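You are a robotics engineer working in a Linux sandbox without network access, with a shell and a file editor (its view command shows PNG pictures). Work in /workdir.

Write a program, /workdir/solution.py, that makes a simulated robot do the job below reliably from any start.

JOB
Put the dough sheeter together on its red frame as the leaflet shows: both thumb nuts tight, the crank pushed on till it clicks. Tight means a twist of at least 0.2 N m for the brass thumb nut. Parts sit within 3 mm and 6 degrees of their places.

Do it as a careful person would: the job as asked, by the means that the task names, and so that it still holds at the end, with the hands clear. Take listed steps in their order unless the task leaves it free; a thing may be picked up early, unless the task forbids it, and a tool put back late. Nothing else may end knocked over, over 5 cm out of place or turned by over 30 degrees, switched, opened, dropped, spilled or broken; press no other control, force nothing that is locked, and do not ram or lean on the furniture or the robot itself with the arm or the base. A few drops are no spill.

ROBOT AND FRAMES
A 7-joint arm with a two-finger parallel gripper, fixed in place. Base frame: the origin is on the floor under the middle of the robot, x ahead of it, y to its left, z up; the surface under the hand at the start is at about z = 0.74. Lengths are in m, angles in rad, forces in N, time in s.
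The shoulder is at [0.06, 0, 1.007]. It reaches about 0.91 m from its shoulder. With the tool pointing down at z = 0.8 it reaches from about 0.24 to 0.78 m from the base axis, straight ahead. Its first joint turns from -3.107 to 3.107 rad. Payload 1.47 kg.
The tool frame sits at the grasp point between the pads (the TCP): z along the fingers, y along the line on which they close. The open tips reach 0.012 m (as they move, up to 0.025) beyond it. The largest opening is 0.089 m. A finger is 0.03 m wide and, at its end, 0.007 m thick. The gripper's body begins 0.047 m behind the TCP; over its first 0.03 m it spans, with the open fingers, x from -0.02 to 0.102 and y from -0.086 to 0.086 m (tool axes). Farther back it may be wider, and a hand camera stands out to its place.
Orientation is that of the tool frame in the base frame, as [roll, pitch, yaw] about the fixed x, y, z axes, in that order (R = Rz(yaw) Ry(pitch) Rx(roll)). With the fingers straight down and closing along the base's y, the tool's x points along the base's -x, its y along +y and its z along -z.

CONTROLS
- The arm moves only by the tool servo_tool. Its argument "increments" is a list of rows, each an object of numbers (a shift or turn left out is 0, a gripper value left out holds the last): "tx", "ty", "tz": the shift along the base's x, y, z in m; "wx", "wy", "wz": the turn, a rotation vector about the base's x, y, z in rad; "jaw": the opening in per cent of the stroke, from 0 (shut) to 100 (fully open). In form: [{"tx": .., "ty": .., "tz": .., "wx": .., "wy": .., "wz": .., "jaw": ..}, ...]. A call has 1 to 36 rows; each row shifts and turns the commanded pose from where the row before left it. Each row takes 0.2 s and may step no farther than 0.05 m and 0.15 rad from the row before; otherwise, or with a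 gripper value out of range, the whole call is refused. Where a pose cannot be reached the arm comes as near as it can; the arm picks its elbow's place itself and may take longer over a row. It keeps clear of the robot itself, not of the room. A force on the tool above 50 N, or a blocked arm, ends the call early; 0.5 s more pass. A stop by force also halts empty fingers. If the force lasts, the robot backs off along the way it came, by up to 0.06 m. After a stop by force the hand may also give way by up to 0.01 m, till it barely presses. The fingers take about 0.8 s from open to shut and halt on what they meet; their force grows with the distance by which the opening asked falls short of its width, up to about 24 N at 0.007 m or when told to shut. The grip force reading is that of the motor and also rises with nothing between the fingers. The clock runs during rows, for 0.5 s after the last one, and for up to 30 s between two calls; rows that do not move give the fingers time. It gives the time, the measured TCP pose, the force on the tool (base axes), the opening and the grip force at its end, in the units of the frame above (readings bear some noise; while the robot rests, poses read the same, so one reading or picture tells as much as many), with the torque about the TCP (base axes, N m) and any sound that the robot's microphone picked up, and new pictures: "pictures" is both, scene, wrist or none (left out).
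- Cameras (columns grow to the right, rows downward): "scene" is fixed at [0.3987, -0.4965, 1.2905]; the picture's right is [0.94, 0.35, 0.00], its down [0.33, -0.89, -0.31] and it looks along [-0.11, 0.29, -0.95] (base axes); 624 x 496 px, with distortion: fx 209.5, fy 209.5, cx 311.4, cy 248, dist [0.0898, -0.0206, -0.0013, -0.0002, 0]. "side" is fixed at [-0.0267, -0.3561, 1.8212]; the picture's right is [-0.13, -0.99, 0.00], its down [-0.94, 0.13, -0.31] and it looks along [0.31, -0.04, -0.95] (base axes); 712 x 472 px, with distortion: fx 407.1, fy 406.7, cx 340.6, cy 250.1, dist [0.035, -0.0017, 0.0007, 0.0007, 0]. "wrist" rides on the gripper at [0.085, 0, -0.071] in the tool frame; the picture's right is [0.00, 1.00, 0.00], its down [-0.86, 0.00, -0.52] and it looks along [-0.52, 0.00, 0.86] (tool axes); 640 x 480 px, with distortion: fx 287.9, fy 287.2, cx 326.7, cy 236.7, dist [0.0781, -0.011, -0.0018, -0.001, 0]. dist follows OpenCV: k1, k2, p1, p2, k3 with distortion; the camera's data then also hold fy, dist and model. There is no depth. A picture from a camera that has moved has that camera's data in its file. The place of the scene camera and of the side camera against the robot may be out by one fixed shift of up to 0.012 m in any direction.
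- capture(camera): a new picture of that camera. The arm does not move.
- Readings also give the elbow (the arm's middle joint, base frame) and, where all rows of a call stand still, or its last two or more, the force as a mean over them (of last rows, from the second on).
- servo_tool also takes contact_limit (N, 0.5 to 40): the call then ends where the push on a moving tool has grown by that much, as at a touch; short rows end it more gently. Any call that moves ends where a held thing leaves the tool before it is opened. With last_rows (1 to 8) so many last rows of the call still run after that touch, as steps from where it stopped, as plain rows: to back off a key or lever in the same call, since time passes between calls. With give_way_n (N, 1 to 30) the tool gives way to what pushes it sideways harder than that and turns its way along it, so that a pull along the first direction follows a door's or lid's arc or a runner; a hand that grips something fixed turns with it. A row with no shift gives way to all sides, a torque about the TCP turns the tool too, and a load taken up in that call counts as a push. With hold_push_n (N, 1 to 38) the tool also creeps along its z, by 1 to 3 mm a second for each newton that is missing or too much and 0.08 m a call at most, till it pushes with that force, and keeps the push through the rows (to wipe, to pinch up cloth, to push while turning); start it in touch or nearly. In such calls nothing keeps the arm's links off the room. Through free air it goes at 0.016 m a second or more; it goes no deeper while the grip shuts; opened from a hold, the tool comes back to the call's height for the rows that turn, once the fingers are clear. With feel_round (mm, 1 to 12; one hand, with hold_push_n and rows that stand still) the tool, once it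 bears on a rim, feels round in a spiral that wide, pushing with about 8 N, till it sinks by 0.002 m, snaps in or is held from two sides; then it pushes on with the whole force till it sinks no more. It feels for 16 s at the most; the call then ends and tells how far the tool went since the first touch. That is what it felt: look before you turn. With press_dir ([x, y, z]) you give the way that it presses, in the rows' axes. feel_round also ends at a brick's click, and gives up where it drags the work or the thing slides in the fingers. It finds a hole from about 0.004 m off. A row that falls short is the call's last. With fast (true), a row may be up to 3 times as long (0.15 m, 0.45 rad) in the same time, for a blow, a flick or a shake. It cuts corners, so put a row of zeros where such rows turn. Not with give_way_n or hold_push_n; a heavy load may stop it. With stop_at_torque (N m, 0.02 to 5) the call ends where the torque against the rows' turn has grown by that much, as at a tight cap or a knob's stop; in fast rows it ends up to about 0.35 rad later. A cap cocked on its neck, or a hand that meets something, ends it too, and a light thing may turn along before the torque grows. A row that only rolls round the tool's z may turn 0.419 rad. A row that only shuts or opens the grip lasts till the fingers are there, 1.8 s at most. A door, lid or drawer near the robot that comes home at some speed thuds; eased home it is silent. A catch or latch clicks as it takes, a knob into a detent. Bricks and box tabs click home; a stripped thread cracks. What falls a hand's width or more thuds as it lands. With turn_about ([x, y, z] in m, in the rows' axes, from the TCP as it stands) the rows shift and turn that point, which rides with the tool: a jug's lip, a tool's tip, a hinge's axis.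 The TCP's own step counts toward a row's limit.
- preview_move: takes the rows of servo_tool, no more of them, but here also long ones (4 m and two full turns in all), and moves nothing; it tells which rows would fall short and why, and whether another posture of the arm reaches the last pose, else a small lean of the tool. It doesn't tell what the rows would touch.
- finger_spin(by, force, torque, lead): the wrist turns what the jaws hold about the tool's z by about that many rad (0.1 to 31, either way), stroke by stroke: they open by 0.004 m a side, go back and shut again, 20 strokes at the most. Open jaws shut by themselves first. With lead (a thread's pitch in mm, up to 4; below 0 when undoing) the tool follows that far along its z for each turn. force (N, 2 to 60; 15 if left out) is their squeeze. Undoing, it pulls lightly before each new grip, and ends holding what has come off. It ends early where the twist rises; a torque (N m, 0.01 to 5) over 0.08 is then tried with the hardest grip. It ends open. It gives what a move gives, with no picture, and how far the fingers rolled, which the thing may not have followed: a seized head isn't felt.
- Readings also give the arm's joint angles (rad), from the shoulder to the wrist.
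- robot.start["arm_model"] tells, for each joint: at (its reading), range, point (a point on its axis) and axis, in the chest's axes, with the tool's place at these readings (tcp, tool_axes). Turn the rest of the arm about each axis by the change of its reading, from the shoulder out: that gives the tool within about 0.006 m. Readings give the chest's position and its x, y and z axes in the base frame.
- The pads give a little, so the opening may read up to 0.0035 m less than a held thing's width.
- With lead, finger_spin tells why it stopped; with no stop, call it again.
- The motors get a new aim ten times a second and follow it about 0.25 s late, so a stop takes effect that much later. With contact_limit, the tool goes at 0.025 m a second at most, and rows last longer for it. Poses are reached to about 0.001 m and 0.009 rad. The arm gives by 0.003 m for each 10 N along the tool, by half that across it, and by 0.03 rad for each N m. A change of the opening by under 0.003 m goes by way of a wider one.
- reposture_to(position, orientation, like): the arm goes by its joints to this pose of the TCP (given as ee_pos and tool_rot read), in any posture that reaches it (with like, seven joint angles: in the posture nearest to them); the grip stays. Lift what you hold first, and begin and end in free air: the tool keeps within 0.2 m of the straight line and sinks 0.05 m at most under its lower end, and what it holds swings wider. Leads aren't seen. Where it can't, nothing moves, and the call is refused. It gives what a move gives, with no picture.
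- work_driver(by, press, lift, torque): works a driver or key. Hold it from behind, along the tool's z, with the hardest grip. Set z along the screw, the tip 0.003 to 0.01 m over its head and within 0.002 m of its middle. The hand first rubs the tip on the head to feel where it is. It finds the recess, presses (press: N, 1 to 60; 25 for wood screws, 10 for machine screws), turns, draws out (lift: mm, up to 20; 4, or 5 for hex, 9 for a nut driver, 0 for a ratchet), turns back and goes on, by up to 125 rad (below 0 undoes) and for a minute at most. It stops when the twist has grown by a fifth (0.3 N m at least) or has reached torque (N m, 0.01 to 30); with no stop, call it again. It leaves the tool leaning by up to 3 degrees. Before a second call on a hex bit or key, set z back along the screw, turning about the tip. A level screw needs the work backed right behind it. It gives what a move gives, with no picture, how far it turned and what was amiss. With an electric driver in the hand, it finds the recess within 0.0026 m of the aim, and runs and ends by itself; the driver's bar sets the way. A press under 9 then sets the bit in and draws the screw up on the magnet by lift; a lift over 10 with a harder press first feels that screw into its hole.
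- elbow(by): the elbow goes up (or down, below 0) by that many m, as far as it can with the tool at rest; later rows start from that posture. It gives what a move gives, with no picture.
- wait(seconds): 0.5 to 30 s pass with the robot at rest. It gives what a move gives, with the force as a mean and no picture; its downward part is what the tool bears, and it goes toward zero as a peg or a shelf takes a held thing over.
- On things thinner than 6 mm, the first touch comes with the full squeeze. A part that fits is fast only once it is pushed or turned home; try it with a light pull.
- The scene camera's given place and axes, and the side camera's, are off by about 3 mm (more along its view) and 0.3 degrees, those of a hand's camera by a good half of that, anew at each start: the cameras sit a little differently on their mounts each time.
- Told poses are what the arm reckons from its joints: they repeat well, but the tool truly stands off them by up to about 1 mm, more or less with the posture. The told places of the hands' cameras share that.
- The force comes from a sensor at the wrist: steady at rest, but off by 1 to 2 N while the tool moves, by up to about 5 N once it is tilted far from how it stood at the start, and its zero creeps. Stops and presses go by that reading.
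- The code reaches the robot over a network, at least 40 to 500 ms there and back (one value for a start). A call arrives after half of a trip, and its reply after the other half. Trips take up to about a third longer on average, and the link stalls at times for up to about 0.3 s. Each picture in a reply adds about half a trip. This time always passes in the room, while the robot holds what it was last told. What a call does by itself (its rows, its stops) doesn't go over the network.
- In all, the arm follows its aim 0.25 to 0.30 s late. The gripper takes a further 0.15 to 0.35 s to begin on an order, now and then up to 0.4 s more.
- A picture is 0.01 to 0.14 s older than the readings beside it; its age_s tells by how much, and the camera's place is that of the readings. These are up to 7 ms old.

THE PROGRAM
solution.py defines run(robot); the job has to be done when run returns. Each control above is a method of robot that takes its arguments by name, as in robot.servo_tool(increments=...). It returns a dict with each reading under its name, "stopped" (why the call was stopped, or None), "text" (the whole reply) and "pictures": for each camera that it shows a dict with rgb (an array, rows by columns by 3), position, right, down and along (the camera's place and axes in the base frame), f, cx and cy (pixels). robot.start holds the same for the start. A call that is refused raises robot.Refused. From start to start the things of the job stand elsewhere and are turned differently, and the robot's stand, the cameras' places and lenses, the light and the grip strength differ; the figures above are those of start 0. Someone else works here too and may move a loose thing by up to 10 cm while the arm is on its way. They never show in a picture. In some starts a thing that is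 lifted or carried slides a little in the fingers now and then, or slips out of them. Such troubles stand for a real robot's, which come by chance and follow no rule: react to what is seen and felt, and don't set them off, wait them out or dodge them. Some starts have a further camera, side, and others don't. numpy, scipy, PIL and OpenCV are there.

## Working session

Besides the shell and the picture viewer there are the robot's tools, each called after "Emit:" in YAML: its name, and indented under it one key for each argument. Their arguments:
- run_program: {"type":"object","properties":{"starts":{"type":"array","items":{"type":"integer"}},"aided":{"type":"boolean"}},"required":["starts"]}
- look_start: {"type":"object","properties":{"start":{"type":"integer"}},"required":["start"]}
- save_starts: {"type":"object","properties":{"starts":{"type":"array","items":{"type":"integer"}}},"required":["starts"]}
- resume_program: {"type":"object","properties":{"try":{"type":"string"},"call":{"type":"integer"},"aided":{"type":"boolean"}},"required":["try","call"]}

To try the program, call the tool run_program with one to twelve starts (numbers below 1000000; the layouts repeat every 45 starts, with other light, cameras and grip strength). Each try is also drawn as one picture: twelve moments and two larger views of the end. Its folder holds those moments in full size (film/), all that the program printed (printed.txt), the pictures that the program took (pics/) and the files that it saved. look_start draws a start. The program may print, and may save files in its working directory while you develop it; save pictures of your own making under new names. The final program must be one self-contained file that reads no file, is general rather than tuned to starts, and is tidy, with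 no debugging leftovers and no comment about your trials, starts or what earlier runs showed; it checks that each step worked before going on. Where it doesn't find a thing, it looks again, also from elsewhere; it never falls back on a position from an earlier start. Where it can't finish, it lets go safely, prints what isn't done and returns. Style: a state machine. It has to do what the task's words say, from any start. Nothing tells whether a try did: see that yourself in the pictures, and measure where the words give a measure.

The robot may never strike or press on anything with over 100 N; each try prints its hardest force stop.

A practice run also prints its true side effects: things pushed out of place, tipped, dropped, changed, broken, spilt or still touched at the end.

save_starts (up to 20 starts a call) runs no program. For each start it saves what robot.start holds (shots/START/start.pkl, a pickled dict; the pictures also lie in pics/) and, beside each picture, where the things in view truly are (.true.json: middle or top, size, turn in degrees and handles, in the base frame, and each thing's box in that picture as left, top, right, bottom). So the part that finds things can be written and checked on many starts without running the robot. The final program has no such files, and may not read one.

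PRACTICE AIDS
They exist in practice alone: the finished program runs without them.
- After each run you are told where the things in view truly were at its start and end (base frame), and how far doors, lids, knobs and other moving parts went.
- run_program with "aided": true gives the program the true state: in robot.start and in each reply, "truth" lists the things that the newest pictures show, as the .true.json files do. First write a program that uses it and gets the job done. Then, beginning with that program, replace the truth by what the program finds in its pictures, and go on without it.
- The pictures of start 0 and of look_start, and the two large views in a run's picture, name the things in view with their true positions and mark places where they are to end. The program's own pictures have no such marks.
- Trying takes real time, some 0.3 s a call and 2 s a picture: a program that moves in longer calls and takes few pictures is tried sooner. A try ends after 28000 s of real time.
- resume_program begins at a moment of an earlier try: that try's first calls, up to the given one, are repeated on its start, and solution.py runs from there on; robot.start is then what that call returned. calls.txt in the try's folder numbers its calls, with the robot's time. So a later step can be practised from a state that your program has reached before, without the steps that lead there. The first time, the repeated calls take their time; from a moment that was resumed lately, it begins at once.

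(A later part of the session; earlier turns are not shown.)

```bash
cd /workdir; cat src/h_job.py
```

```text
# ---------------------------------------------------------------- the job

MOST_SETBACKS = 9
CLEAR_HEIGHT = TABLE_Z + 0.19
THREAD_PITCH_MM = 1.0
NUT_TORQUE, NUT_TIGHT = 0.35, 0.25
NUT_TO_TOOL, NUT_OPENING = 0.0317, 0.038
# The way of a part's leading corner into its pockets: outward along and across the frame and up (mm), with its two leans.
LEAN_IN = [((-2.2, -2.0, 10.0), 0.06, 0.09), ((-2.2, -2.0, 2.8), 0.06, 0.09), ((0.8, -2.0, 2.8), 0.06, 0.09),
           ((0.8, -2.0, 2.8), 0.0, 0.09), ((0.3, 1.2, 2.8), 0.0, 0.09), ((0.3, 1.2, 2.8), 0.0, 0.0),
           ((0.0, 0.0, 2.8), 0.0, 0.0)]

Missing = collections.namedtuple("Missing", "kind near fallen")


class Step:
    """A step of the leaflet: a kind of part, its seats in frame axes, and how far out of a seat it meets a rim."""

    def __init__(self, kind, seats, entry):
        self.kind, self.seats, self.entry = kind, list(seats), entry


def on_both_sides(seat):
    return [seat, HALF_TURN @ seat]


def leaflet_steps():
    return [Step(TRAY, [shift(z=0.0118)], 0.0066),
            Step(WHITE, on_both_sides(shift(0.08, 0, 0.0438)), 0.0722),
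            Step(DRIVE, [shift(z=0.0633)], 0.009),
            Step(BLUE, on_both_sides(shift(0.08, 0, 0.0638)), 0.0522),
            Step(IDLER, [shift(z=0.0948)], 0.009),
            Step(WHITE, on_both_sides(shift(0.08, 0, 0.1153) @ UPSIDE_DOWN), 0.0207),
            Step(FEED, on_both_sides(shift(0, 0.0501, 0.0118)), 0.0066),
            Step(BRIDGE, [shift(z=0.116)], 0.0236),
            Step(NUT, on_both_sides(shift(0.08, -0.023, 0.1238)), 0.0158),
            Step(CRANK, [shift(0.0996, 0, 0.0633) @ ON_END], 0.0158)]


class Job:
    """The state machine: each state is a method that gives the next state."""

    def __init__(self, robot):
        self.arm = Arm(robot)
        self.steps = leaflet_steps()
        self.scene = self.planner = self.frame = None
        self.part = self.plan = self.place = self.held = None
        self.setbacks = self.misfits = self.searches = 0
        self.missing = self.pending = self.nut_centre = None
        self.frame_seen = False

    def run(self):
        state = self.survey
        while state:
            state = self.advance(state)

    def advance(self, state):
        try:
            return state()
        except (Trouble, self.arm.robot.Refused) as trouble:
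            print(f"{self.step.kind.name}, {state.__name__}: {trouble}")
            self.setbacks += 1
            if state in (self.give_up, self.finish):
                return self.finish if state == self.give_up else None
            return self.recover if self.setbacks <= MOST_SETBACKS + 2 else self.give_up

    @property
    def step(self):
        return self.steps[0]

    # ------------------------------------------------------------ moving and looking

    def lookout(self, bearing, distance, height, tilt, spin=0.0):
        """A tool pose so far from the shoulder, leaning out so that the camera looks down."""
        turned = shift(*self.arm.chain.shoulder[:2]) @ rot_z(bearing)
        return turned @ shift(distance, 0, height) @ rot_y(-tilt) @ rot_z(spin) @ DOWN

    def shapes(self, opening=0.0):
        """What moves with the tool, each with its pose in tool axes."""
        if self.held is None:
            return [(fingers_at(max(self.arm.opening, opening)), np.eye(4)), (HAND_BODY, np.eye(4))]
        return [(fingers_at(self.arm.opening), np.eye(4)), (HAND_BODY, np.eye(4)), (self.part.shape, self.held)]

    def obstacles(self):
        return self.planner.obstacles(None if self.held is None else self.part)

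    def travel(self, target, opening=None, picture=False):
        """Goes clear of all things to a point straight above the target, or to the target itself."""
        shapes, obstacles = self.shapes(opening or 0.0), self.obstacles()
        path = self.planner.route(self.arm.tool, target, shapes, obstacles)
        if path is None:
            raise Trouble("no clear way for the hand")
        if self.held is not None:
            path = self.planner.lowered(path, self.arm.tool, target, shapes, obstacles)
        self.move(path, opening=opening, still=1, picture=picture)
        self.arm.raise_elbow()

    def swing_in(self, target):
        """Folds the arm beside the frame, where it has room, then swings it in to a pose close to the robot."""
        arm, shoulder, shapes = self.arm, self.arm.chain.shoulder, self.shapes()
        things = self.scene.placed(but=self.part)
        for turn, skew in itertools.product((0.7, -0.7, 1.0, -1.0, 1.3, -1.3), (0.0, 0.3, -0.3, 0.55, -0.55)):
            arc = [swung(moved(target, 0.005 * UP), shoulder, angle) for angle in np.linspace(turn, 0, 12)]
            outward = unit((arc[0][:3, 3] - shoulder) * [1, 1, 0])
            above = self.lookout(heading(outward), 0.42, 1.07, 0.0)
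            beside = moved(swung(arc[0], arc[0][:3, 3], skew), 0.05 * (outward + UP))
            (upright, folded, last), reached = arm.chain.solve([above, beside, target])
            if (reached.all() and abs(folded[4]) < 2.85 and abs(folded[4] - last[4]) < 1.5
                    and self.planner.clear(arm.chain.forward(np.linspace(upright, folded, 16))[0], shapes, things, 0.03)
                    and self.planner.clear(arc, shapes, things, 0.008)):
                self.travel(above)
                arm.reposture(beside)
                self.note("swing", turn, skew, arm.joints, twist_of(inv(beside) @ arm.tool) * 1000)
                if np.linalg.norm((arm.tool - beside)[:3, 3]) < 0.02:
                    self.move(arc + [target], step=0.02, still=1, picture=True)
                    return
        raise Trouble("the arm finds no way to fold")

    def move(self, poses, **options):
        """A move that nothing should stop."""
        stopped = self.arm.follow(poses, **options)
        if stopped:
            raise Trouble(stopped)
        miss = twist_of(inv(poses[-1]) @ self.arm.tool)
        if np.linalg.norm(miss[:3]) > 0.008 or np.linalg.norm(miss[3:]) > 0.06:
            raise Trouble("the arm fell short")

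    def look_from(self, target, opening=None):
        self.travel(target, opening, picture=True)
        return self.arm.view()

    def look_round(self, spot, height=0.95):
        """Pictures of a spot of the table from three sides."""
        offset = (spot - self.arm.chain.shoulder)[:2]
        distance = np.clip(np.linalg.norm(offset), 0.3, 0.62)
        spins = np.array([1.9, 0.0, -1.9]) * (1 if self.arm.joints[6] < 0 else -1)
        views = []
        for spin in spins:
            for tilt, rise in ((0.0, 0.0), (0.0, 0.06), (0.2, 0.12)):
                target = self.lookout(heading(offset), distance, height + rise, tilt, spin)
                if self.planner.clear([target], self.shapes(FULL_OPENING), self.obstacles(), 0.02):
                    views.append(self.look_from(target, FULL_OPENING if self.held is None else None))
                    break
        return views

    def sweep(self, turn=0.0):
        """Pictures of all that is in reach: a near row, then a far row on the way back."""
        arm, views = self.arm, []
        side = 1 if heading(arm.tool[:3, 3]) > 0 else -1
        row = [self.lookout(side * np.radians(bearing) + turn, 0.53, 1.1, 0.45) for bearing in (70, 42, 14, -14, -42, -70)]
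        row += [self.lookout(side * np.radians(bearing) + turn, 0.7, 1.14, 0.8) for bearing in (-66, -33, 0, 33, 66)]
        arm.follow([moved(arm.tool, max(0, 1.1 - arm.tool[2, 3]) * UP)], opening=FULL_OPENING)
        for target in row:
            arm.reposture(target)
            arm.follow([target], still=1, picture=True)
            views.append(arm.view())
        arm.reposture(self.lookout(heading(arm.tool[:3, 3]), 0.5, 1.1, 0.2))
        return views

    def see_held(self, view):
        """Measures how the part sits in the fingers; it may have slid or turned between the pads."""
        shape, tool, start = self.part.shape, view.tool, view.tool @ self.held
        blockers = self.scene.blockers(self.part, apply(start, shape.middle))
        pads = tool @ shift(z=0.018)
        ray = apply(inv(pads), view.eye)
        sight = pads @ rot_y(np.arctan2(ray[0], ray[2]))
        expected = 0.85 * view.support(shape, start, blockers).amount + 1

        def slide(T):
            """The move from start across the line of sight, along it (which hardly shows) and about the pads."""
            return np.abs(twist_of(inv(sight) @ T @ inv(start) @ sight))[[0, 2, 4]]

        def settle(T, depth, turn):
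            prior = spread((0.001, 0.0005, depth), (0.004, turn, 0.004), inv(sight) @ T)
            T = fit(shape, T, [view], prior, blockers, (4, 3, 2, 2, 1.5, 1.5))
            rating, _, amount = view.support(shape, T, blockers)
            return rating * min(1.0, amount / expected), T

        kept = settle(start, 0.00005, 0.001)
        results = [kept] if slide(kept[1])[0] < 0.0015 else []
        for reach, turn in ((0.008, 12), (0.012 + 0.6 * shape.radius, 60)):
            starts = [pads @ rot_y(angle) @ inv(pads) @ start for angle in np.radians(np.arange(-turn, turn + 1, 3))]
            found = scan(shape, starts, [view], grid_of(reach, 0.001, tool[:3, [0, 2]].T), 0.001, None, blockers)
            for rating, T in (settle(T, 0.002, 0.05) for T in [start] + [T for _, T in found[:3]]):
                results.append((rating - min(0.24, 0.05 + slide(T) @ (0, 0.5 / shape.radius, 0.25)), T))
            rating, T = max(results, key=first)
            if rating > 0.24:
                break
        self.note("held", rating, twist_of(inv(pads) @ T @ inv(start) @ pads) * 1000, np.array([r[0] for r in results]))
        self.part.pose = T if rating > 0.1 else start
        self.held = inv(tool) @ self.part.pose

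    def see_frame(self, views):
        """Measures the frame's pose afresh, as far as it shows."""
        shape, start, blockers = self.frame.shape, self.frame.pose, self.scene.blockers(self.frame)
        steady = fit(shape, start, views, spread((3e-4, 3e-4, 2e-4), (5e-4, 5e-4, 1e-3)), blockers, (4, 3, 2, 2, 1.5, 1.5))
        rating, _, amount = backing(shape, steady, views, blockers)
        self.note("frame", rating, amount, twist_of(inv(start) @ steady) * 1000)
        if amount < 40:
            return
        pushed = fit(shape, start, views, level_freedom(start), blockers, (12, 8, 6, 4, 3, 2, 1.5, 1.5))
        pushed_rating = backing(shape, pushed, views, blockers).rating
        if max(rating, pushed_rating) < 0.17:
            self.frame_seen = False
            raise Trouble("the frame does not show where it stood")
        self.set_frame(pushed if pushed_rating > rating + 0.07 else steady)

    def set_frame(self, place):
        """The fitted parts go with the frame."""
        self.frame.pose, self.frame_seen = place, True
        for thing in self.scene.things:
            if thing.seat is not None:
                thing.pose = place @ thing.seat

    # ------------------------------------------------------------ where the held part is going

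    def goals(self, seats):
        return [Goal(self.frame.pose @ seat @ turn, 0.0, seat @ turn)
                for seat in seats for turn in LOOK_ALIKES[self.step.kind]]

    def alike_goals(self, goal):
        if goal.seat is not None:
            return self.goals(self.step.seats)
        return [goal._replace(pose=goal.pose @ turn) for turn in LOOK_ALIKES[self.part.kind]]

    @property
    def goal(self):
        goal = self.place.goal
        return goal if goal.seat is None else goal._replace(pose=self.frame.pose @ goal.seat)

    @property
    def out(self):
        return way_out(self.goal)

    def target(self, height):
        """The tool's pose with the held part so far out of its goal."""
        return moved(self.goal.pose @ inv(self.held), height * self.out)

    def height(self):
        """How far the held part still is out of its goal."""
        return (self.arm.tool[:3, 3] - self.target(0)[:3, 3]) @ self.out

    def miss(self):
        return twist_of(inv(self.goal.pose) @ self.arm.tool @ self.held) * 1000

    # ------------------------------------------------------------ states: finding and taking a part

    def survey(self):
        """Finds the frame, the parts and whatever else stands on the table."""
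        self.searches += 1
        views = self.sweep(0.15 * (self.searches - 1))
        scene = self.scene = Scene(views)
        self.planner = Planner(self.arm.chain, scene)
        if not scene.search(FRAME, 1, views, least=0.2):
            if self.searches < 3:
                return self.survey
            print("the frame is nowhere to be seen")
            return self.finish
        self.frame = scene.things[0]
        scene.find_leaflet(views, self.frame.middle)
        views += self.look_round(self.frame.middle)
        self.arm.match_readings(views)
        place, self.arm.camera_error = calibrate(FRAME.shape, self.frame.pose, views)
        self.set_frame(place)
        for view in views:
            view.pose = view.told @ self.arm.camera_error
        for turn in (0.25, -0.25, None):
            if scene.find_parts(views) or turn is None:
                break
            views += self.sweep(turn)
            scene.map_table(views)
        self.searches = 0
        return self.choose_crank_side

    def choose_crank_side(self):
        """The frame is alike at both ends; the crank goes where the hand has more room."""
        crank, seat = Thing(CRANK, np.eye(4)), self.steps[-1].seats[0]
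        staying = [(t.shape, t.pose) for t in self.scene.things if t.kind in (FRAME, LEAFLET, REST, TIN)]
        costs = []
        for turn in (STRAIGHT, HALF_TURN):
            goal = Goal(self.frame.pose @ turn @ seat, 0.0, seat)
            places = [(tilt_of(grasp.pose), self.planner.placing(crank, grasp, [goal], others=staying))
                      for grasp in GRASPS[CRANK] if tilt_of(grasp.pose) < MOST_TILT]
            costs.append(min([place.cost + 5 * tilt ** 2 for tilt, place in places if place], default=np.inf))
        self.note("sides", np.array(costs))
        if costs[1] < costs[0]:
            self.frame.pose = self.frame.pose @ HALF_TURN
        return self.choose

    def choose(self):
        """Picks the next part and its grasp."""
        if self.setbacks > MOST_SETBACKS or not any(step.seats for step in self.steps):
            return self.finish
        if not self.step.seats:
            self.steps.pop(0)
            if self.step.kind is BRIDGE:
                return self.review
        parts = self.scene.loose(self.step.kind)
        if self.part in parts:
            parts = [self.part]
        parts = [part for part in parts if part.pose[2, 2] * self.step.seats[0][2, 2] > 0] or parts
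        if not parts:
            return self.find
        goals = self.goals(self.step.seats)
        self.plan = None
        for part in parts:
            plan = self.planner.transfer(part, part.pose, goals, self.plan.cost if self.plan else np.inf)
< truncated lines 310-389 >
...lf.plan.place.goal))
        if turned_over or not plan:
            self.part = None
            raise Trouble("it lies otherwise than it seemed")
        self.plan = plan
        change = twist_of(inv(pick.tool) @ plan.pick.tool)
        if np.linalg.norm(change[:3]) > 0.02 or np.linalg.norm(change[3:]) > 0.3:
            self.hover()
        return self.grasp

    def grasp(self):
        arm, pick, grasp = self.arm, self.plan.pick, self.plan.grasp
        self.planner.spurned.append(grasp)
        self.move([moved(pick.tool, (arm.tool[2, 3] - pick.tool[2, 3] - 0.02) * UP)], opening=pick.opening)
        self.move([pick.tool], step=0.005, contact_limit=8)
        arm.set_opening(0)
        if not self.holding():
            raise Trouble("the fingers did not close on the part")
        self.held = inv(grasp.pose)
        self.held[[0, 2], 3] += (inv(arm.tool) @ pick.tool)[[0, 2], 3]
        self.place, self.misfits = self.plan.place, 0
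        self.move([moved(arm.tool, 0.01 * UP), moved(arm.tool, 0.04 * UP)], step=[0.005, 0.015], still=1, picture=True)
        return self.carry

    def holding(self):
        width = self.plan.grasp.width
        return max(0.0004, width - 0.005) < self.arm.opening < width + 0.003

    # ------------------------------------------------------------ states: putting it in place

    def carry(self):
        """Takes the part to its goal, or to a free spot where it no longer sits well in the fingers."""
        part, planner = self.part, self.planner
        if not self.holding():
            raise Trouble("it left the fingers")
        self.see_held(self.arm.view())
        grasp = Grasp(inv(self.held), self.plan.grasp.width, 0.0)
        goals = self.alike_goals(self.goal)
        slide = twist_of(self.held @ self.plan.grasp.pose)
        if self.misfits >= 2:
            place = None
        elif self.misfits == 0 and np.linalg.norm(slide[:3]) < 0.002 and np.linalg.norm(slide[3:]) < 0.03:
            place = self.place
        else:
            place = planner.placing(part, grasp, goals, slack=0.002)
        for spot in [] if place else planner.free_spots(part):
            place = place or planner.placing(part, grasp, planner.stages(part.kind, spot, LOOK_ALIKES[part.kind]),
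                                             slack=0.007)
        if not place:
            raise Trouble("there is no place for it as it is held")
        self.place = place
        staging = self.goal.seat is None
        target = self.target(0.03 if staging else self.step.entry + (0.01 if self.out is UP else 0.015))
        if self.out is not UP and self.arm.chain.solve([target])[0][0, 3] > FOLDED:
            self.swing_in(target)
        else:
            self.travel(target, picture=True)
        return self.set_down if staging else self.align

    def set_down(self):
        """Puts the part on the table, to be taken afresh."""
        self.see_held(self.arm.view())
        self.arm.follow([self.target(0.006), self.target(-0.004)], step=[0.005, 0.001], contact_limit=3)
        if not self.holding() or self.height() > (0.008 if self.misfits <= 2 else 0.028):
            self.scene.mark_taken(apply(self.goal.pose, self.part.shape.middle))
            self.misfits = 2
            raise Trouble("it did not reach the table")
        return self.release

    def align(self):
        arm = self.arm
        for _ in range(3):
            view = arm.view()
            self.see_held(view)
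            self.see_frame([view])
            target = self.target(self.step.entry + 0.005)
            near = np.linalg.norm((target - arm.tool)[:3, 3]) < 0.02
            self.note("miss", self.miss())
            self.move([target], step=0.005, still=1, picture=not near, contact_limit=8)
            if near:
                break
        ways = {TRAY: self.lean_in, FEED: self.lean_in, NUT: self.start_nut, CRANK: self.push_on}
        return ways.get(self.part.kind, self.insert)

    def lower(self, heights, steps, limit=6):
        """Brings the part toward its seat till it touches."""
        give = 3 + 5 * float(ramp(tilt_of(self.arm.tool), 0.45, 0.7))
        self.arm.follow([self.target(height) for height in heights], step=steps, contact_limit=limit, give_way_n=give)
        self.note("lower", self.miss())
        if not self.holding():
            raise Trouble("it left the fingers")

    def feel(self, push):
        """Feels round on a rim for the way in, then eases the push."""
        for options in (dict(hold_push_n=push, feel_round=3), dict(hold_push_n=1)):
            self.arm.follow([], still=4, press_dir=(-self.out).tolist(), **options)
            self.note("felt", self.miss())

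    def insert(self):
        entry = self.step.entry
        self.lower([entry + 0.002, entry - 0.003, 0.003, -0.003], [0.005, 0.001, 0.005, 0.001])
        if 0.003 < self.height() < entry + 0.005:
            self.feel(8)
        if self.height() > np.clip(entry / 3, 0.003, 0.007):
            raise Trouble("it did not reach its seat")
        return self.release

    def lean_in(self):
        """Sets a feed table into its pockets corner first, or the tray end first, so that the rims guide it."""
        tool = inv(self.held)
        if self.part.kind is TRAY:
            near, outer = -np.sign(tool[0, 0]), 0.0
        else:
            near, outer = np.sign(tool[0, 3]) or 1.0, -np.sign((inv(self.goal.pose) @ self.frame.pose)[1, 3])
        corner = shift(*self.part.shape.high[:2] * [near, outer])
        self.arm.follow([self.goal.pose @ corner @ pose(np.multiply(offset, MM) * [near, outer, 1],
                                                        (-outer * across, near * along, 0)) @ inv(self.held @ corner)
                         for offset, along, across in LEAN_IN], step=0.002, contact_limit=8)
        self.note("leant", self.miss())
        self.lower([-0.003], 0.001)
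        if self.height() > 0.003:
            raise Trouble("it did not reach its seat")
        return self.release

    def start_nut(self):
        """Sets the nut on the start of its thread."""
        arm, entry = self.arm, self.step.entry
        self.lower([entry + 0.002, 0.003], [0.003, 0.001], 3)
        if entry - 0.003 < self.height() < entry + 0.005:
            self.feel(5)
        if self.height() > entry - 0.003:
            raise Trouble("it did not go onto its stud")
        self.nut_centre = np.r_[(arm.tool @ self.held)[:2, 3], self.goal.pose[2, 3] + NUT_TO_TOOL]
        arm.set_opening(self.place.opening)
        self.leave_part(self.tighten)
        return self.tighten

    def round_nut(self):
        """The upright tool pose, turned as the tool is now, with the fingers round the nut."""
        return shift(*self.nut_centre) @ rot_z(heading(self.arm.tool[:3, 1]) + np.pi / 2) @ DOWN

    def tighten(self):
        """Turns the nut down its thread till it bears the twist that makes it tight."""
        arm = self.arm
        if np.linalg.norm(arm.tool[:3, 3] - self.nut_centre) > 0.03:
            self.travel(moved(self.round_nut(), 0.04 * UP), self.place.opening)
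        self.move([moved(self.round_nut(), 0.003 * UP)], step=0.003, still=1, contact_limit=6)
        for _ in range(7):
            stopped = arm.spin(by=20, lead=THREAD_PITCH_MM, torque=NUT_TORQUE)
            if "rose to the torque" in (stopped or "") or self.twist_borne() >= NUT_TIGHT:
                self.pending = self.check
                self.withdraw()
                return self.check
        self.setbacks += 2
        raise Trouble("it does not get tight")

    def twist_borne(self):
        """Turns the nut on a little with the hardest grip, and measures the twist that this takes."""
        arm = self.arm
        arm.set_opening(NUT_OPENING)
        start = self.round_nut() @ rot_z(-arm.joints[6])
        self.move([start @ rot_z(share * arm.joints[6]) for share in (1, 0.5, 0)], step=0.003, contact_limit=6)
        arm.raise_elbow()
        unloaded = arm.twist
        arm.set_opening(0)
        if not self.holding():
            raise Trouble("the fingers did not close on the nut")
        stopped = arm.follow([arm.tool @ rot_z(angle) for angle in np.arange(1, 17) * 0.05],
                             stop_at_torque=max(0.1, NUT_TORQUE + unloaded - arm.twist))
        twist = NUT_TORQUE if "torque grew" in (stopped or "") else arm.twist - unloaded
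        self.note("spun", np.array([twist, 0, 0]) * 100)
        arm.set_opening(NUT_OPENING)
        return twist

    def push_on(self):
        """Pushes the crank onto the roller's end till it clicks."""
        entry, self.arm.sounds = self.step.entry, ""
        self.lower([entry + 0.002, -0.004], [0.003, 0.001], 5)
        if not self.clicked() and 0.004 < self.height() < entry + 0.005:
            self.feel(6)
        for limit in (8, 15):
            if not self.clicked() and self.height() < entry - 0.003:
                self.lower([-0.006], 0.001, limit)
        if not self.clicked() and not self.holds_fast():
            raise Trouble("it did not click")
        return self.release

    def clicked(self):
        return self.height() < 0.004 and any(sound in self.arm.sounds for sound in ("snap", "click"))

    def holds_fast(self):
        """Tries the part with a light pull."""
        return self.height() < 0.003 and self.arm.follow([self.target(0.008)], step=0.001, contact_limit=3) is not None

    def leave_part(self, pending):
        """From now on the part counts as standing at its goal, and the work goes on with the pending state."""
        self.part.pose, self.part.seat, self.part.disturbed = self.goal.pose, self.goal.seat, True
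        self.held, self.pending = None, pending
        self.planner.spurned.clear()

    def withdraw(self):
        self.move([moved(self.arm.tool, length * self.out) for length in (0.01, 0.04)], step=[0.005, 0.015])
        self.arm.rise_to(CLEAR_HEIGHT)

    def release(self):
        self.arm.follow([], still=3, give_way_n=2)
        self.arm.set_opening(self.place.opening)
        self.leave_part(None if self.goal.seat is None else self.tick_off if self.part.kind is CRANK else self.check)
        self.withdraw()
        return self.pending or self.choose

    def sitting(self, part, views, play, lead):
        """How well the pictures bear out the part in its seat; and a pose beyond play from it, if that has a lead."""
        blockers, out = self.scene.blockers(part), way_out(Goal(part.pose, 0.0, part.seat))
        seated = backing(part.shape, fit(part.shape, part.pose, views, spread(0.001, 0.02), blockers), views, blockers)
        others = [fit(part.shape, moved(part.pose, height * out), views, spread(0.003, 0.1), blockers, (5, 4, 3, 2, 2, 1.5))
                  for height in np.arange(0, self.step.entry + 0.004, 0.004)]
        rating, other = max(((backing(part.shape, T, views, blockers).rating, T) for T in others), key=first)
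        offset, turn = apply(other, part.shape.middle) - part.middle, rotvec_of(inv(part.pose) @ other)
        self.note("check", np.array([seated.rating, rating]), np.r_[offset, turn] * 1000, seated.amount)
        astray = np.linalg.norm(offset) > play or np.linalg.norm(turn) > 0.1
        return seated.rating, other if astray and rating > max(0.25, seated.rating + lead) else None

    def check(self):
        """Sees that the part sits in its seat, from several sides where one picture leaves a doubt."""
        part, views = self.part, [self.arm.view()]
        self.see_frame(views)
        rating, other = self.sitting(part, views, 0.0022, -0.02)
        if rating < 0.25 or other is not None:
            rating, other = self.sitting(part, views + self.look_round(part.middle, 0.97), 0.0027, 0.04)
        if part.kind is NUT:
            if other is not None:
                self.pending = self.tighten
                raise Trouble("it is not down on the bridge")
        elif other is not None:
            part.pose, part.seat, self.pending = other, None, None
            raise Trouble("it does not sit in its seat")
        elif rating < 0.12:
            self.lose(fallen=True)
            raise Trouble("it does not show in its seat")
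        return self.tick_off

    def tick_off(self):
        seats = self.step.seats
        seats.pop(int(np.argmin([np.linalg.norm((self.part.seat - seat)[:2, 3]) for seat in seats])))
        self.setbacks, self.pending = 0, None
        return self.choose

    def finish(self):
        """Says what is left undone, and lifts the hand clear."""
        left = [f"{len(step.seats)} x {step.kind.name}" for step in self.steps if step.seats]
        print("not done: " + ", ".join(left) if left else "the sheeter is put together")
        self.arm.rise_to(TABLE_Z + 0.3)
        return None

    # ------------------------------------------------------------ states: after a setback

    def recover(self):
        """Gets the hand clear, then takes the work up again from what is known."""
        arm = self.arm
        if self.held is not None:
            self.part.pose = arm.tool @ self.held
            if self.holding():
                self.misfits += 1 if self.setbacks <= MOST_SETBACKS else 2
                arm.follow([moved(arm.tool, np.clip(self.step.entry + 0.008 - self.height(), 0, 0.1) * self.out)], step=0.005)
            else:
                back = np.subtract(arm.earlier["ee_pos"], arm.reply["ee_pos"])
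                self.part.pose = moved(self.part.pose, back * min(1.0, 0.06 / (np.linalg.norm(back) + MM)))
                self.lose(fallen=True)
        if self.held is None and self.plan and arm.opening < self.plan.pick.opening - 0.004:
            arm.set_opening(self.plan.grasp.width + 0.008)
        arm.rise_to(CLEAR_HEIGHT, 0.015)
        arm.straighten()
        if not self.frame_seen:
            return self.find_frame if self.frame else self.survey
        if self.held is not None:
            return self.carry
        if self.setbacks > MOST_SETBACKS:
            return self.finish
        return self.pending or (self.find if self.missing else self.choose)

    def find_frame(self):
        frame, scene = self.frame, self.scene
        views = self.look_round(frame.middle, 1.0)
        everything, scene.things = scene.things, [t for t in scene.things if t.seat is None and t is not frame]
        yaws = np.radians(np.arange(-45, 46, 3))
        rating, place = scene.match(FRAME, frame.middle, views, [frame.lying], 0.13, yaws)
        scene.things = everything
        if rating < 0.15:
            raise Trouble("the frame does not show")
        self.set_frame(place)
        return self.recover

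    def give_up(self):
        """Lowers what is still held till it rests on something, and opens the fingers."""
        if self.held is not None:
            self.arm.follow([moved(self.arm.tool, (TABLE_Z - self.arm.tool[2, 3]) * UP)], step=0.005, contact_limit=3)
            self.arm.set_opening(self.arm.opening + 0.008)
        return self.finish


def run(robot):
    Job(robot).run()
```

```bash
cd /workdir; sed -n 305,395p src/h_job.py
```

```text
            return self.find
        goals = self.goals(self.step.seats)
        self.plan = None
        for part in parts:
            plan = self.planner.transfer(part, part.pose, goals, self.plan.cost if self.plan else np.inf)
            if plan:
                self.part, self.plan = part, plan
        if not self.plan:
            plans = [(part, self.planner.staging(part, goals)) for part in parts]
            plans = [(part, plan) for part, plan in plans if plan]
            if not plans:
                self.part = parts[0]
                self.lose(fallen=True)
                raise Trouble("the hand finds no way to take it")
            self.part, self.plan = min(plans, key=lambda item: item[1].cost)
        return self.approach

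    def review(self):
        """Looks the frame over before the bridge hides it."""
        self.see_frame(self.look_round(self.frame.middle, 0.97))
        return self.choose

    def lose(self, fallen):
        """Takes the present part off the list of known things, to be looked for."""
        self.scene.things.remove(self.part)
        self.missing = Missing(self.part.kind, self.part.middle, fallen)
        self.part = self.held = self.pending = None

    def find(self):
        """Looks for a part round the spot where it was last, then over the whole table."""
        scene, self.searches = self.scene, self.searches + 1
        kind, near, fallen = self.missing or Missing(self.step.kind, None, False)
        if self.searches > 5:
            print(f"the {kind.name} is nowhere to be seen")
            return self.finish
        if near is not None and self.searches % 2:
            views = self.look_round(near, 0.92 + 0.01 * self.searches)
        else:
            views, near = self.sweep(0.2 * (-1) ** (self.searches // 2)), None
        scene.map_table(views)
        if fallen and near is not None:
            scene.refresh(views, near)
        known = len(scene.things)
        if not fallen and kind in (DRIVE, IDLER):
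            scene.find_rollers([kind], views)
        elif not fallen:
            scene.search(kind, 1, views, least=0.33)
        if len(scene.things) == known:
            rating, place = scene.search_fallen(kind, views, near)
            self.note("fallen", rating, place is not None and twist_of(place))
            if rating < (0.37 if self.searches < 3 else 0.33):
                if near is None and rating > 0.15:
                    self.missing = Missing(kind, apply(place, kind.shape.middle), fallen)
                return self.find
            scene.add(kind, place)
        self.part, self.missing, self.searches = scene.things[-1], None, 0
        self.part.disturbed = True
        return self.choose

    def hover(self):
        """Goes to just above the planned grasp."""
        pick = self.plan.pick
        top = apply(self.part.pose, self.part.shape.corners)[:, 2].max()
        target = moved(pick.tool, (top + 0.035 - lowest(fingers_at(pick.opening), pick.tool)) * UP)
        self.travel(target, pick.opening)
        self.move([target], still=1, picture=True)

    def approach(self):
        """Looks at the part from just above its grasp."""
        part, pick = self.part, self.plan.pick
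        self.hover()
        view = self.arm.view()
        rating, place = self.scene.look_closely(part, view)
        self.note("look", rating, twist_of(inv(part.pose) @ place) * 1000)
        if rating < 0.23:
            self.lose(fallen=part.disturbed)
            raise Trouble("it is not where it was")
        turned_over = place[2, :3] @ part.pose[2, :3] < 0.9
        part.pose = place
        if part.kind is DRIVE:
            rating, part.pose = self.scene.long_end(part, [view])
            for other in self.scene.loose(IDLER) if rating < 0.05 else []:
                part.pose, other.pose = other.pose, part.pose
                raise Trouble("this is the short roller")
        plan = self.planner.transfer(part, part.pose, self.alike_goals(self.plan.place.goal))
        if turned_over or not plan:
            self.part = None
            raise Trouble("it lies otherwise than it seemed")
        self.plan = plan
        change = twist_of(inv(pick.tool) @ plan.pick.tool)
        if np.linalg.norm(change[:3]) > 0.02 or np.linalg.norm(change[3:]) > 0.3:
```

```bash
cd /workdir; cat src/g_plan.py
```

```text
# ---------------------------------------------------------------- grasps and ways

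Grasp = collections.namedtuple("Grasp", "pose width cost")
Goal = collections.namedtuple("Goal", "pose cost seat", defaults=(0.0, None))
Reach = collections.namedtuple("Reach", "cost tool goal opening")
Plan = collections.namedtuple("Plan", "cost grasp pick place")

MOST_TILT = np.radians(66)
# How far a way rises over its lower end, and how far it draws in toward the robot.
DETOURS = ((0, 0), (0.03, 0), (0.06, 0), (0.1, 0), (0.14, 0), (0.06, 0.15), (0.12, 0.15), (0.18, 0), (0.18, 0.15),
           (0.24, 0.2))


def pinches(centre, turn, width, bites, slides=(0,), cost=0.0, tilts=range(-180, 180, 10)):
    """Grasps that close along the turned y at centre, from all round that line; lengths in mm.

    The tips reach past the centre by a bite. Earlier bites and short slides are preferred.
    """
    line = shift(*np.multiply(centre, MM)) @ turn
    return [Grasp(line @ shift(slide * MM) @ rot_y(tilt) @ DOWN @ side @ shift(z=bite * MM - fingertip(width * MM)),
                  width * MM, cost + 0.3 * rank + (slide / 25) ** 2)
            for rank, bite in enumerate(bites) for slide in slides for side in (np.eye(4), HALF_TURN)
            for tilt in np.radians(tilts)]


GRASPS = {
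    TRAY: pinches((0, 0, 9), STRAIGHT, 34.7, (5.5,), (0, -15, 15, -28, 28)),
    WHITE: pinches((0, 0, 10), ACROSS, 21.1, (6, 3, 0, -2), (0, -6, 6, -15, 15)),
    BLUE: pinches((0, 0, 15.75), ACROSS, 21.1, (3, -1, -4), (0, -6, 6)),
    DRIVE: pinches((2, 0, 0), STRAIGHT, 30, (10,), (0, -12, 12)) + pinches((2, 0, 0), STRAIGHT, 30, (4, 2), cost=2),
    IDLER: pinches((0, 0, 0), STRAIGHT, 30, (10,), (0, -12, 12)) + pinches((0, 0, 0), STRAIGHT, 30, (4, 2), cost=2),
    FEED: pinches((63.5, 0, 74), ACROSS, 3, (6,), (0, -6, 6)) + pinches((0, 0, 58), STRAIGHT, 53, (7,)),
    BRIDGE: pinches((0, 0, 19), STRAIGHT, 18, (8,), (0, -10, 10)) + pinches((0, 0, 19), STRAIGHT, 18, (2,), cost=2),
    NUT: pinches((0, 0, 11), STRAIGHT, 25.7, (7, 3, 0)),
    CRANK: pinches((18, 0, 21), STRAIGHT, 22, (7,)),
}
REGRASPS = {
    TRAY: pinches((40, 0, 9), STRAIGHT, 34.7, (6,)) + pinches((-40, 0, 9), STRAIGHT, 34.7, (6,))
    + pinches((40, 0, 9), ON_SIDE, 17.9, (8,)) + pinches((-40, 0, 9), ON_SIDE, 17.9, (8,))
    + pinches((0, 0, 9), STRAIGHT, 34.7, (1, -2), cost=1),
    WHITE: pinches((0, 0, 10), STRAIGHT, 33.8, (3, 0)) + pinches((0, 0, 10), ON_SIDE, 19.8, (3, 0)),
    BLUE: pinches((0, 0, 15.75), STRAIGHT, 33.8, (3, 0)) + pinches((0, 0, 15.75), ON_SIDE, 31.3, (3, 0)),
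    FEED: pinches((63.5, 15, 68), ACROSS, 3, (4,)) + pinches((63.5, -15, 68), ACROSS, 3, (4,))
    + pinches((63.5, 0, 22), ACROSS, 3, (4,)) + pinches((45, 0, 58), STRAIGHT, 53, (7,))
    + pinches((63.5, 0, 74), ACROSS, 3, (1,), (0, -14, 14), cost=1),
    BRIDGE: pinches((0, 0, 4), STRAIGHT, 63.8, (3,), (0, -45, 45), 0.5) + pinches((0, 0, 19), ACROSS, 68, (6, 0, -3)),
    NUT: pinches((0, 0, 8), ON_SIDE, 16.1, (4, 0)) + pinches((0, 0, 0.3), STRAIGHT, 25.7, (7,), tilts=(125,))
    + pinches((0, 0, 13), STRAIGHT, 25.7, (3.5,), tilts=(35,)) + pinches((0, 0, 15), STRAIGHT, 25.7, (5,), tilts=(55,)),
    CRANK: pinches((40.2, 0, 46), STRAIGHT, 18, (6,)) + pinches((40.2, 0, 46), ACROSS, 18, (5, 2))
    + pinches((20, 0, 12.7), ACROSS, 61, (4,)),
}
ROLLS = [rot_x(a) for a in np.radians([0, -12, 12, -24, 24, -34, 34])]
LOOK_ALIKES = {
    TRAY: [STRAIGHT, HALF_TURN], WHITE: [STRAIGHT, HALF_TURN], FEED: [STRAIGHT, HALF_TURN],
    BLUE: [flip @ turn for flip in (STRAIGHT, shift(z=0.0315) @ UPSIDE_DOWN) for turn in (STRAIGHT, HALF_TURN)],
    BRIDGE: [STRAIGHT, HALF_TURN], CRANK: [STRAIGHT], DRIVE: ROLLS,
    IDLER: ROLLS + [HALF_TURN @ roll for roll in ROLLS], NUT: [rot_z(a) for a in np.arange(12) * np.pi / 6],
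}


def tilt_of(tool):
    return np.arccos(np.clip(-tool[..., 2, 2], -1, 1))


def way_out(goal):
    """The direction from which a thing goes to its goal: from above, or along its axis where that lies level."""
    return goal.pose[:3, 2] if goal.seat is not None and abs(goal.seat[2, 2]) < 0.5 else UP


def before(tool, goal):
    """A tool pose that lies on the way to a goal."""
    if way_out(goal) is not UP:
        return moved(tool, 0.025 * way_out(goal))
    return moved(tool, max(0.08, 0 if goal.seat is None else TABLE_Z + 0.2 - tool[2, 3]) * UP)


class Planner:
    """Chooses grasps and ways that the arm reaches and that keep the hand clear."""

    def __init__(self, chain, scene):
        self.chain, self.scene = chain, scene
        self.spurned = []
        self.column = Shape([rod(2, (0, 0), [(0, 60), (400, 60)], 12), box((-200, 100), (-130, 130), (-40, 10))], 10)
        self.column_pose = shift(*chain.shoulder[:2], TABLE_Z)

    def obstacles(self, but=None):
        return self.scene.placed(but) + [(self.column, self.column_pose)]

    def posture_costs(self, tools, goals):
        """How awkward each tool pose is for the arm; endless where it, or the way to it, is out of reach."""
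        tools, on_frame = np.array(tools), goals[0].seat is not None
        both, reached = self.chain.solve([*tools, *map(before, tools, goals)])
        q, reached = both[:len(tools)], reached.reshape(2, -1).all(axis=0)
        bend = both[:, 3].reshape(2, -1).min(axis=0)
        wrist = tools[:, :3, 3] - 0.25 * tools[:, :3, 2] - self.chain.shoulder
        near = np.linalg.norm(wrist[:, :2], axis=1)
        cost = (3 * tilt_of(tools) ** 2 + 0.6 * (q[:, 6] / 2) ** 4 + ramp(-bend, -0.95, -0.72)
                + 4 * ramp(-near, -0.24, -0.08) + 0.5 * (q[:, 4] / 1.5) ** 2 + 3.3 * ramp(-q[:, 5], -0.7, -0.12))
        easy = (q[:, 5] > 0.35) & (np.abs(q[:, 4]) < 2.0) & (np.abs(q[:, 6]) < 2.7)
        return np.where(reached & (easy & (near > 0.16) | on_frame & (q[:, 3] > FOLDED)), cost, np.inf)

    def crowding(self, tools, opening, obstacles, least, floor, slack=0.0):
        """A cost for how near the hand comes to things at these poses; endless where it would touch."""
        cost = 0.0
        for shape, needed, wanted, height in ((fingers_at(opening), least, 0.005, floor), (HAND_BODY, 0.004, 0.016, 0.012)):
            room = wanted
            for tool in tools:
                if lowest(shape, tool) < TABLE_Z + height - slack:
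                    return np.inf
                for other, place in obstacles:
                    room = min(room, gap(shape, tool, other, place, wanted))
                    if room < needed - slack:
                        return np.inf
            cost += 1.5 * ((wanted - room) / (wanted - needed)) ** 2
        return cost

    def pick_cost(self, tool, grasp, obstacles):
        """The cost of coming down round the part, and the opening for that."""
        way = [moved(tool, height * UP) for height in (0, 0.015, 0.04, 0.08)]
        return min((self.crowding(way, grasp.width + spare, obstacles, 0.0015, 0.0025) + cost, grasp.width + spare)
                   for spare, cost in ((0.016, 0), (0.008, 0.7)))

    def place_cost(self, tool, goal, grasp, obstacles, slack=0.0):
        """The cost of letting go and drawing back, and the opening for that."""
        way = [moved(tool, length * way_out(goal)) for length in (0, 0.015, 0.04)]
        return min((self.crowding(way, grasp.width + spare, obstacles, 0.0005, 0.0, slack) + cost, grasp.width + spare)
                   for spare, cost in ((0.014, 0), (0.008, 0.3), (0.004, 0.8)))

    def reaches(self, grasps, goals, slack=0.0):
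        """For each grasp, the (cost, tool, goal) that the arm reaches with the part at a goal, cheapest first."""
        places, table = np.array([goal.pose for goal in goals]), [[] for _ in grasps]
        options = []
        for n, grasp in enumerate(grasps):
            tools = places @ grasp.pose
            corners = np.vstack([fingers_at(grasp.width).corners, HAND_BODY.corners])
            heights = (tools[:, 2, :3] @ corners.T).min(axis=1) + tools[:, 2, 3] - TABLE_Z
            options += [(n, tools[k], goals[k]) for k in np.flatnonzero((tilt_of(tools) < MOST_TILT) & (heights > -slack))]
        costs = self.posture_costs([o[1] for o in options], [o[2] for o in options]) if options else []
        for (n, tool, goal), cost in zip(options, costs):
            if np.isfinite(cost):
                table[n].append((cost + goal.cost, tool, goal))
        return [sorted(row, key=first) for row in table]

    def cheapest(self, row, judge, budget):
        best = Reach(budget, None, None, None)
        for cost, tool, goal in row:
            if cost < best.cost:
                extra, opening = judge(tool, goal)
                if cost + extra < best.cost:
                    best = Reach(cost + extra, tool, goal, opening)
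        return best

    def placing(self, thing, grasp, goals, slack=0.0, others=None):
        """The best reach to one of the goals with the thing held so, or None."""
        others = others or self.obstacles(thing)
        row = self.reaches([grasp], goals, slack)[0]
        place = self.cheapest(row, lambda tool, goal: self.place_cost(tool, goal, grasp, others, slack), np.inf)
        return place if place.goal else None

    def transfer(self, thing, start, goals, budget=np.inf):
        """The best plan to take the thing from the pose start to one of the goals, or None."""
        kind, others = thing.kind, self.obstacles(thing)
        grasps = GRASPS[kind] + (REGRASPS.get(kind, []) if goals[0].seat is None else [])
        picks = self.reaches(grasps, [Goal(start @ turn) for turn in LOOK_ALIKES[kind]])
        usable = [n for n, row in enumerate(picks) if row]
        places = dict(zip(usable, self.reaches([grasps[n] for n in usable], goals)))
        floors = {n: grasps[n].cost + picks[n][0][0] + places[n][0][0] for n in usable if places[n]}
        best = None
        for n in sorted(floors, key=floors.get):
            grasp = grasps[n]
            if floors[n] >= budget:
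                break
            cost = grasp.cost + sum(1.5 for other in self.spurned if other is grasp)
            pick = self.cheapest(picks[n], lambda tool, goal: self.pick_cost(
                tool, grasp, others + [(thing.shape, goal.pose)]), budget - cost - places[n][0][0])
            if pick.goal is None:
                continue
            place = self.cheapest(places[n], lambda tool, goal: self.place_cost(tool, goal, grasp, others),
                                  budget - cost - pick.cost)
            if place.goal:
                budget = cost + pick.cost + place.cost
                best = Plan(budget, grasp, pick, place)
        return best

    def free_spots(self, thing):
        """Spots of the table in easy reach, those with the most room round them first."""
        inland = cv2.distanceTransform(self.scene.top, cv2.DIST_L2, 5) * MAP_CELL
        bare = cv2.distanceTransform(self.scene.bare, cv2.DIST_L2, 5) * MAP_CELL
        rows, columns = np.nonzero((np.minimum(inland - 0.04, bare - 0.005) > thing.shape.radius)[::6, ::6])
        spots = np.c_[MAP_CORNER + np.c_[columns, rows] * 6 * MAP_CELL, np.full(len(rows), TABLE_Z + 0.01)]
        away = np.linalg.norm((spots - self.chain.shoulder)[:, :2], axis=1)
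        room = np.min([np.linalg.norm((spots[:, None] - apply(t.pose, t.shape.probes[::3]))[..., :2], axis=2).min(axis=1)
                       for t in self.scene.things if t is not thing], axis=0) - thing.shape.radius
        merit = np.minimum(room, 0.1) - 0.3 * np.abs(away - 0.47) - 0.05 * np.linalg.norm(spots - thing.middle, axis=1)
        chosen = []
        for n in np.argsort(-merit):
            if room[n] > 0.015 and 0.28 < away[n] < 0.68 and all(np.linalg.norm(spots[n] - other) > 0.09 for other in chosen):
                chosen.append(spots[n])
        return chosen[:4]

    def stages(self, kind, spot, turns=(STRAIGHT,)):
        """Goals for setting a thing down at a spot."""
        return [Goal(shift(*spot[:2]) @ rot_z(yaw) @ lying @ turn, 0.0 if lying is kind.tumbled[0] else 1.0)
                for lying in kind.tumbled for turn in turns
                for yaw in np.arange(0, kind.span_of_yaws(lying) + 0.001, np.pi / 4)]

    def staging(self, thing, goals):
        """A plan to set the thing down where it is fewer moves from a goal, or None."""
        kind = thing.kind
        for most_moves in (1, 3):
            for spot in self.free_spots(thing):
                waiting, onward = self.stages(kind, spot), goals
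                for _ in range(most_moves):
                    plans = [self.transfer(thing, stage.pose, onward) for stage in waiting]
                    onward = [Goal(stage.pose @ turn, stage.cost + plan.cost)
                              for stage, plan in zip(waiting, plans) if plan for turn in LOOK_ALIKES[kind]]
                    waiting = [stage for stage, plan in zip(waiting, plans) if not plan]
                    if not onward:
                        break
                    plan = self.transfer(thing, thing.pose, onward)
                    if plan:
                        return plan
        return None

    def clear(self, tools, shapes, obstacles, room):
        """Whether the shapes (each with its pose in tool axes) keep this room at all the tool poses."""
        return all(lowest(shape, tool @ held) > TABLE_Z + room
                   and all(gap(shape, tool @ held, other, place, room) >= room for other, place in obstacles)
                   for tool in tools for shape, held in shapes)

    def route(self, start, target, shapes, obstacles):
        """Poses from start up, across and to the target or a point above it, clear of all things; or None."""
        for room, (rise, pull) in itertools.product((0.018, 0.007), DETOURS):
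            level = min(start[2, 3], target[2, 3]) + rise
            if rise >= 0.1:
                level = max(level, start[2, 3], target[2, 3])
            ends = [moved(T, max(0, level - T[2, 3]) * UP) for T in (start, target)]
            inner = [moved(T, pull * unit((self.chain.shoulder - T[:3, 3]) * [1, 1, 0])) for T in ends
                     if pull and np.linalg.norm((self.chain.shoulder - T[:3, 3])[:2]) > 0.33 + pull]
            postures = self.chain.solve([ends[0]] + inner + [ends[1]])[0]
            path = [postures[:1]]
            for a, b in zip(postures, postures[1:]):
                tools = self.chain.forward(np.linspace(a, b, 30))[0]
                length = np.linalg.norm(np.diff(tools[:, :3, 3], axis=0), axis=1).sum()
                turn = sum(np.linalg.norm(rotvec_of(inv(p) @ q)) for p, q in zip(tools, tools[1:]))
                path.append(np.linspace(a, b, 2 + int(max(length / 0.037, turn / 0.13)))[1:])
            tools = self.chain.forward(np.vstack(path))[0]
            if self.clear(np.roll(tools, len(tools) // 2, axis=0), shapes, obstacles, room):
                return list(tools)
        return None

    def lowered(self, tools, start, target, shapes, obstacles):
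        """The same way, only as high as things demand, so that what slips from the fingers does not fall far."""
        floor, heights = min(start[2, 3], target[2, 3]), []
        for tool in tools:
            lower = moved(tool, -0.015 * UP)
            while lower[2, 3] > floor and self.clear([lower], shapes, obstacles, 0.025):
                lower = moved(lower, -0.015 * UP)
            heights.append(lower[2, 3] + 0.015)
        heights = [start[2, 3], *heights, target[2, 3]]
        way = [moved(tool, (max(heights[n:n + 3]) - tool[2, 3]) * UP) for n, tool in enumerate(tools)]
        postures, reached = self.chain.solve(way)
        return way if reached.all() and np.abs(np.diff(postures, axis=0)).max(initial=0) < 0.7 else tools
```

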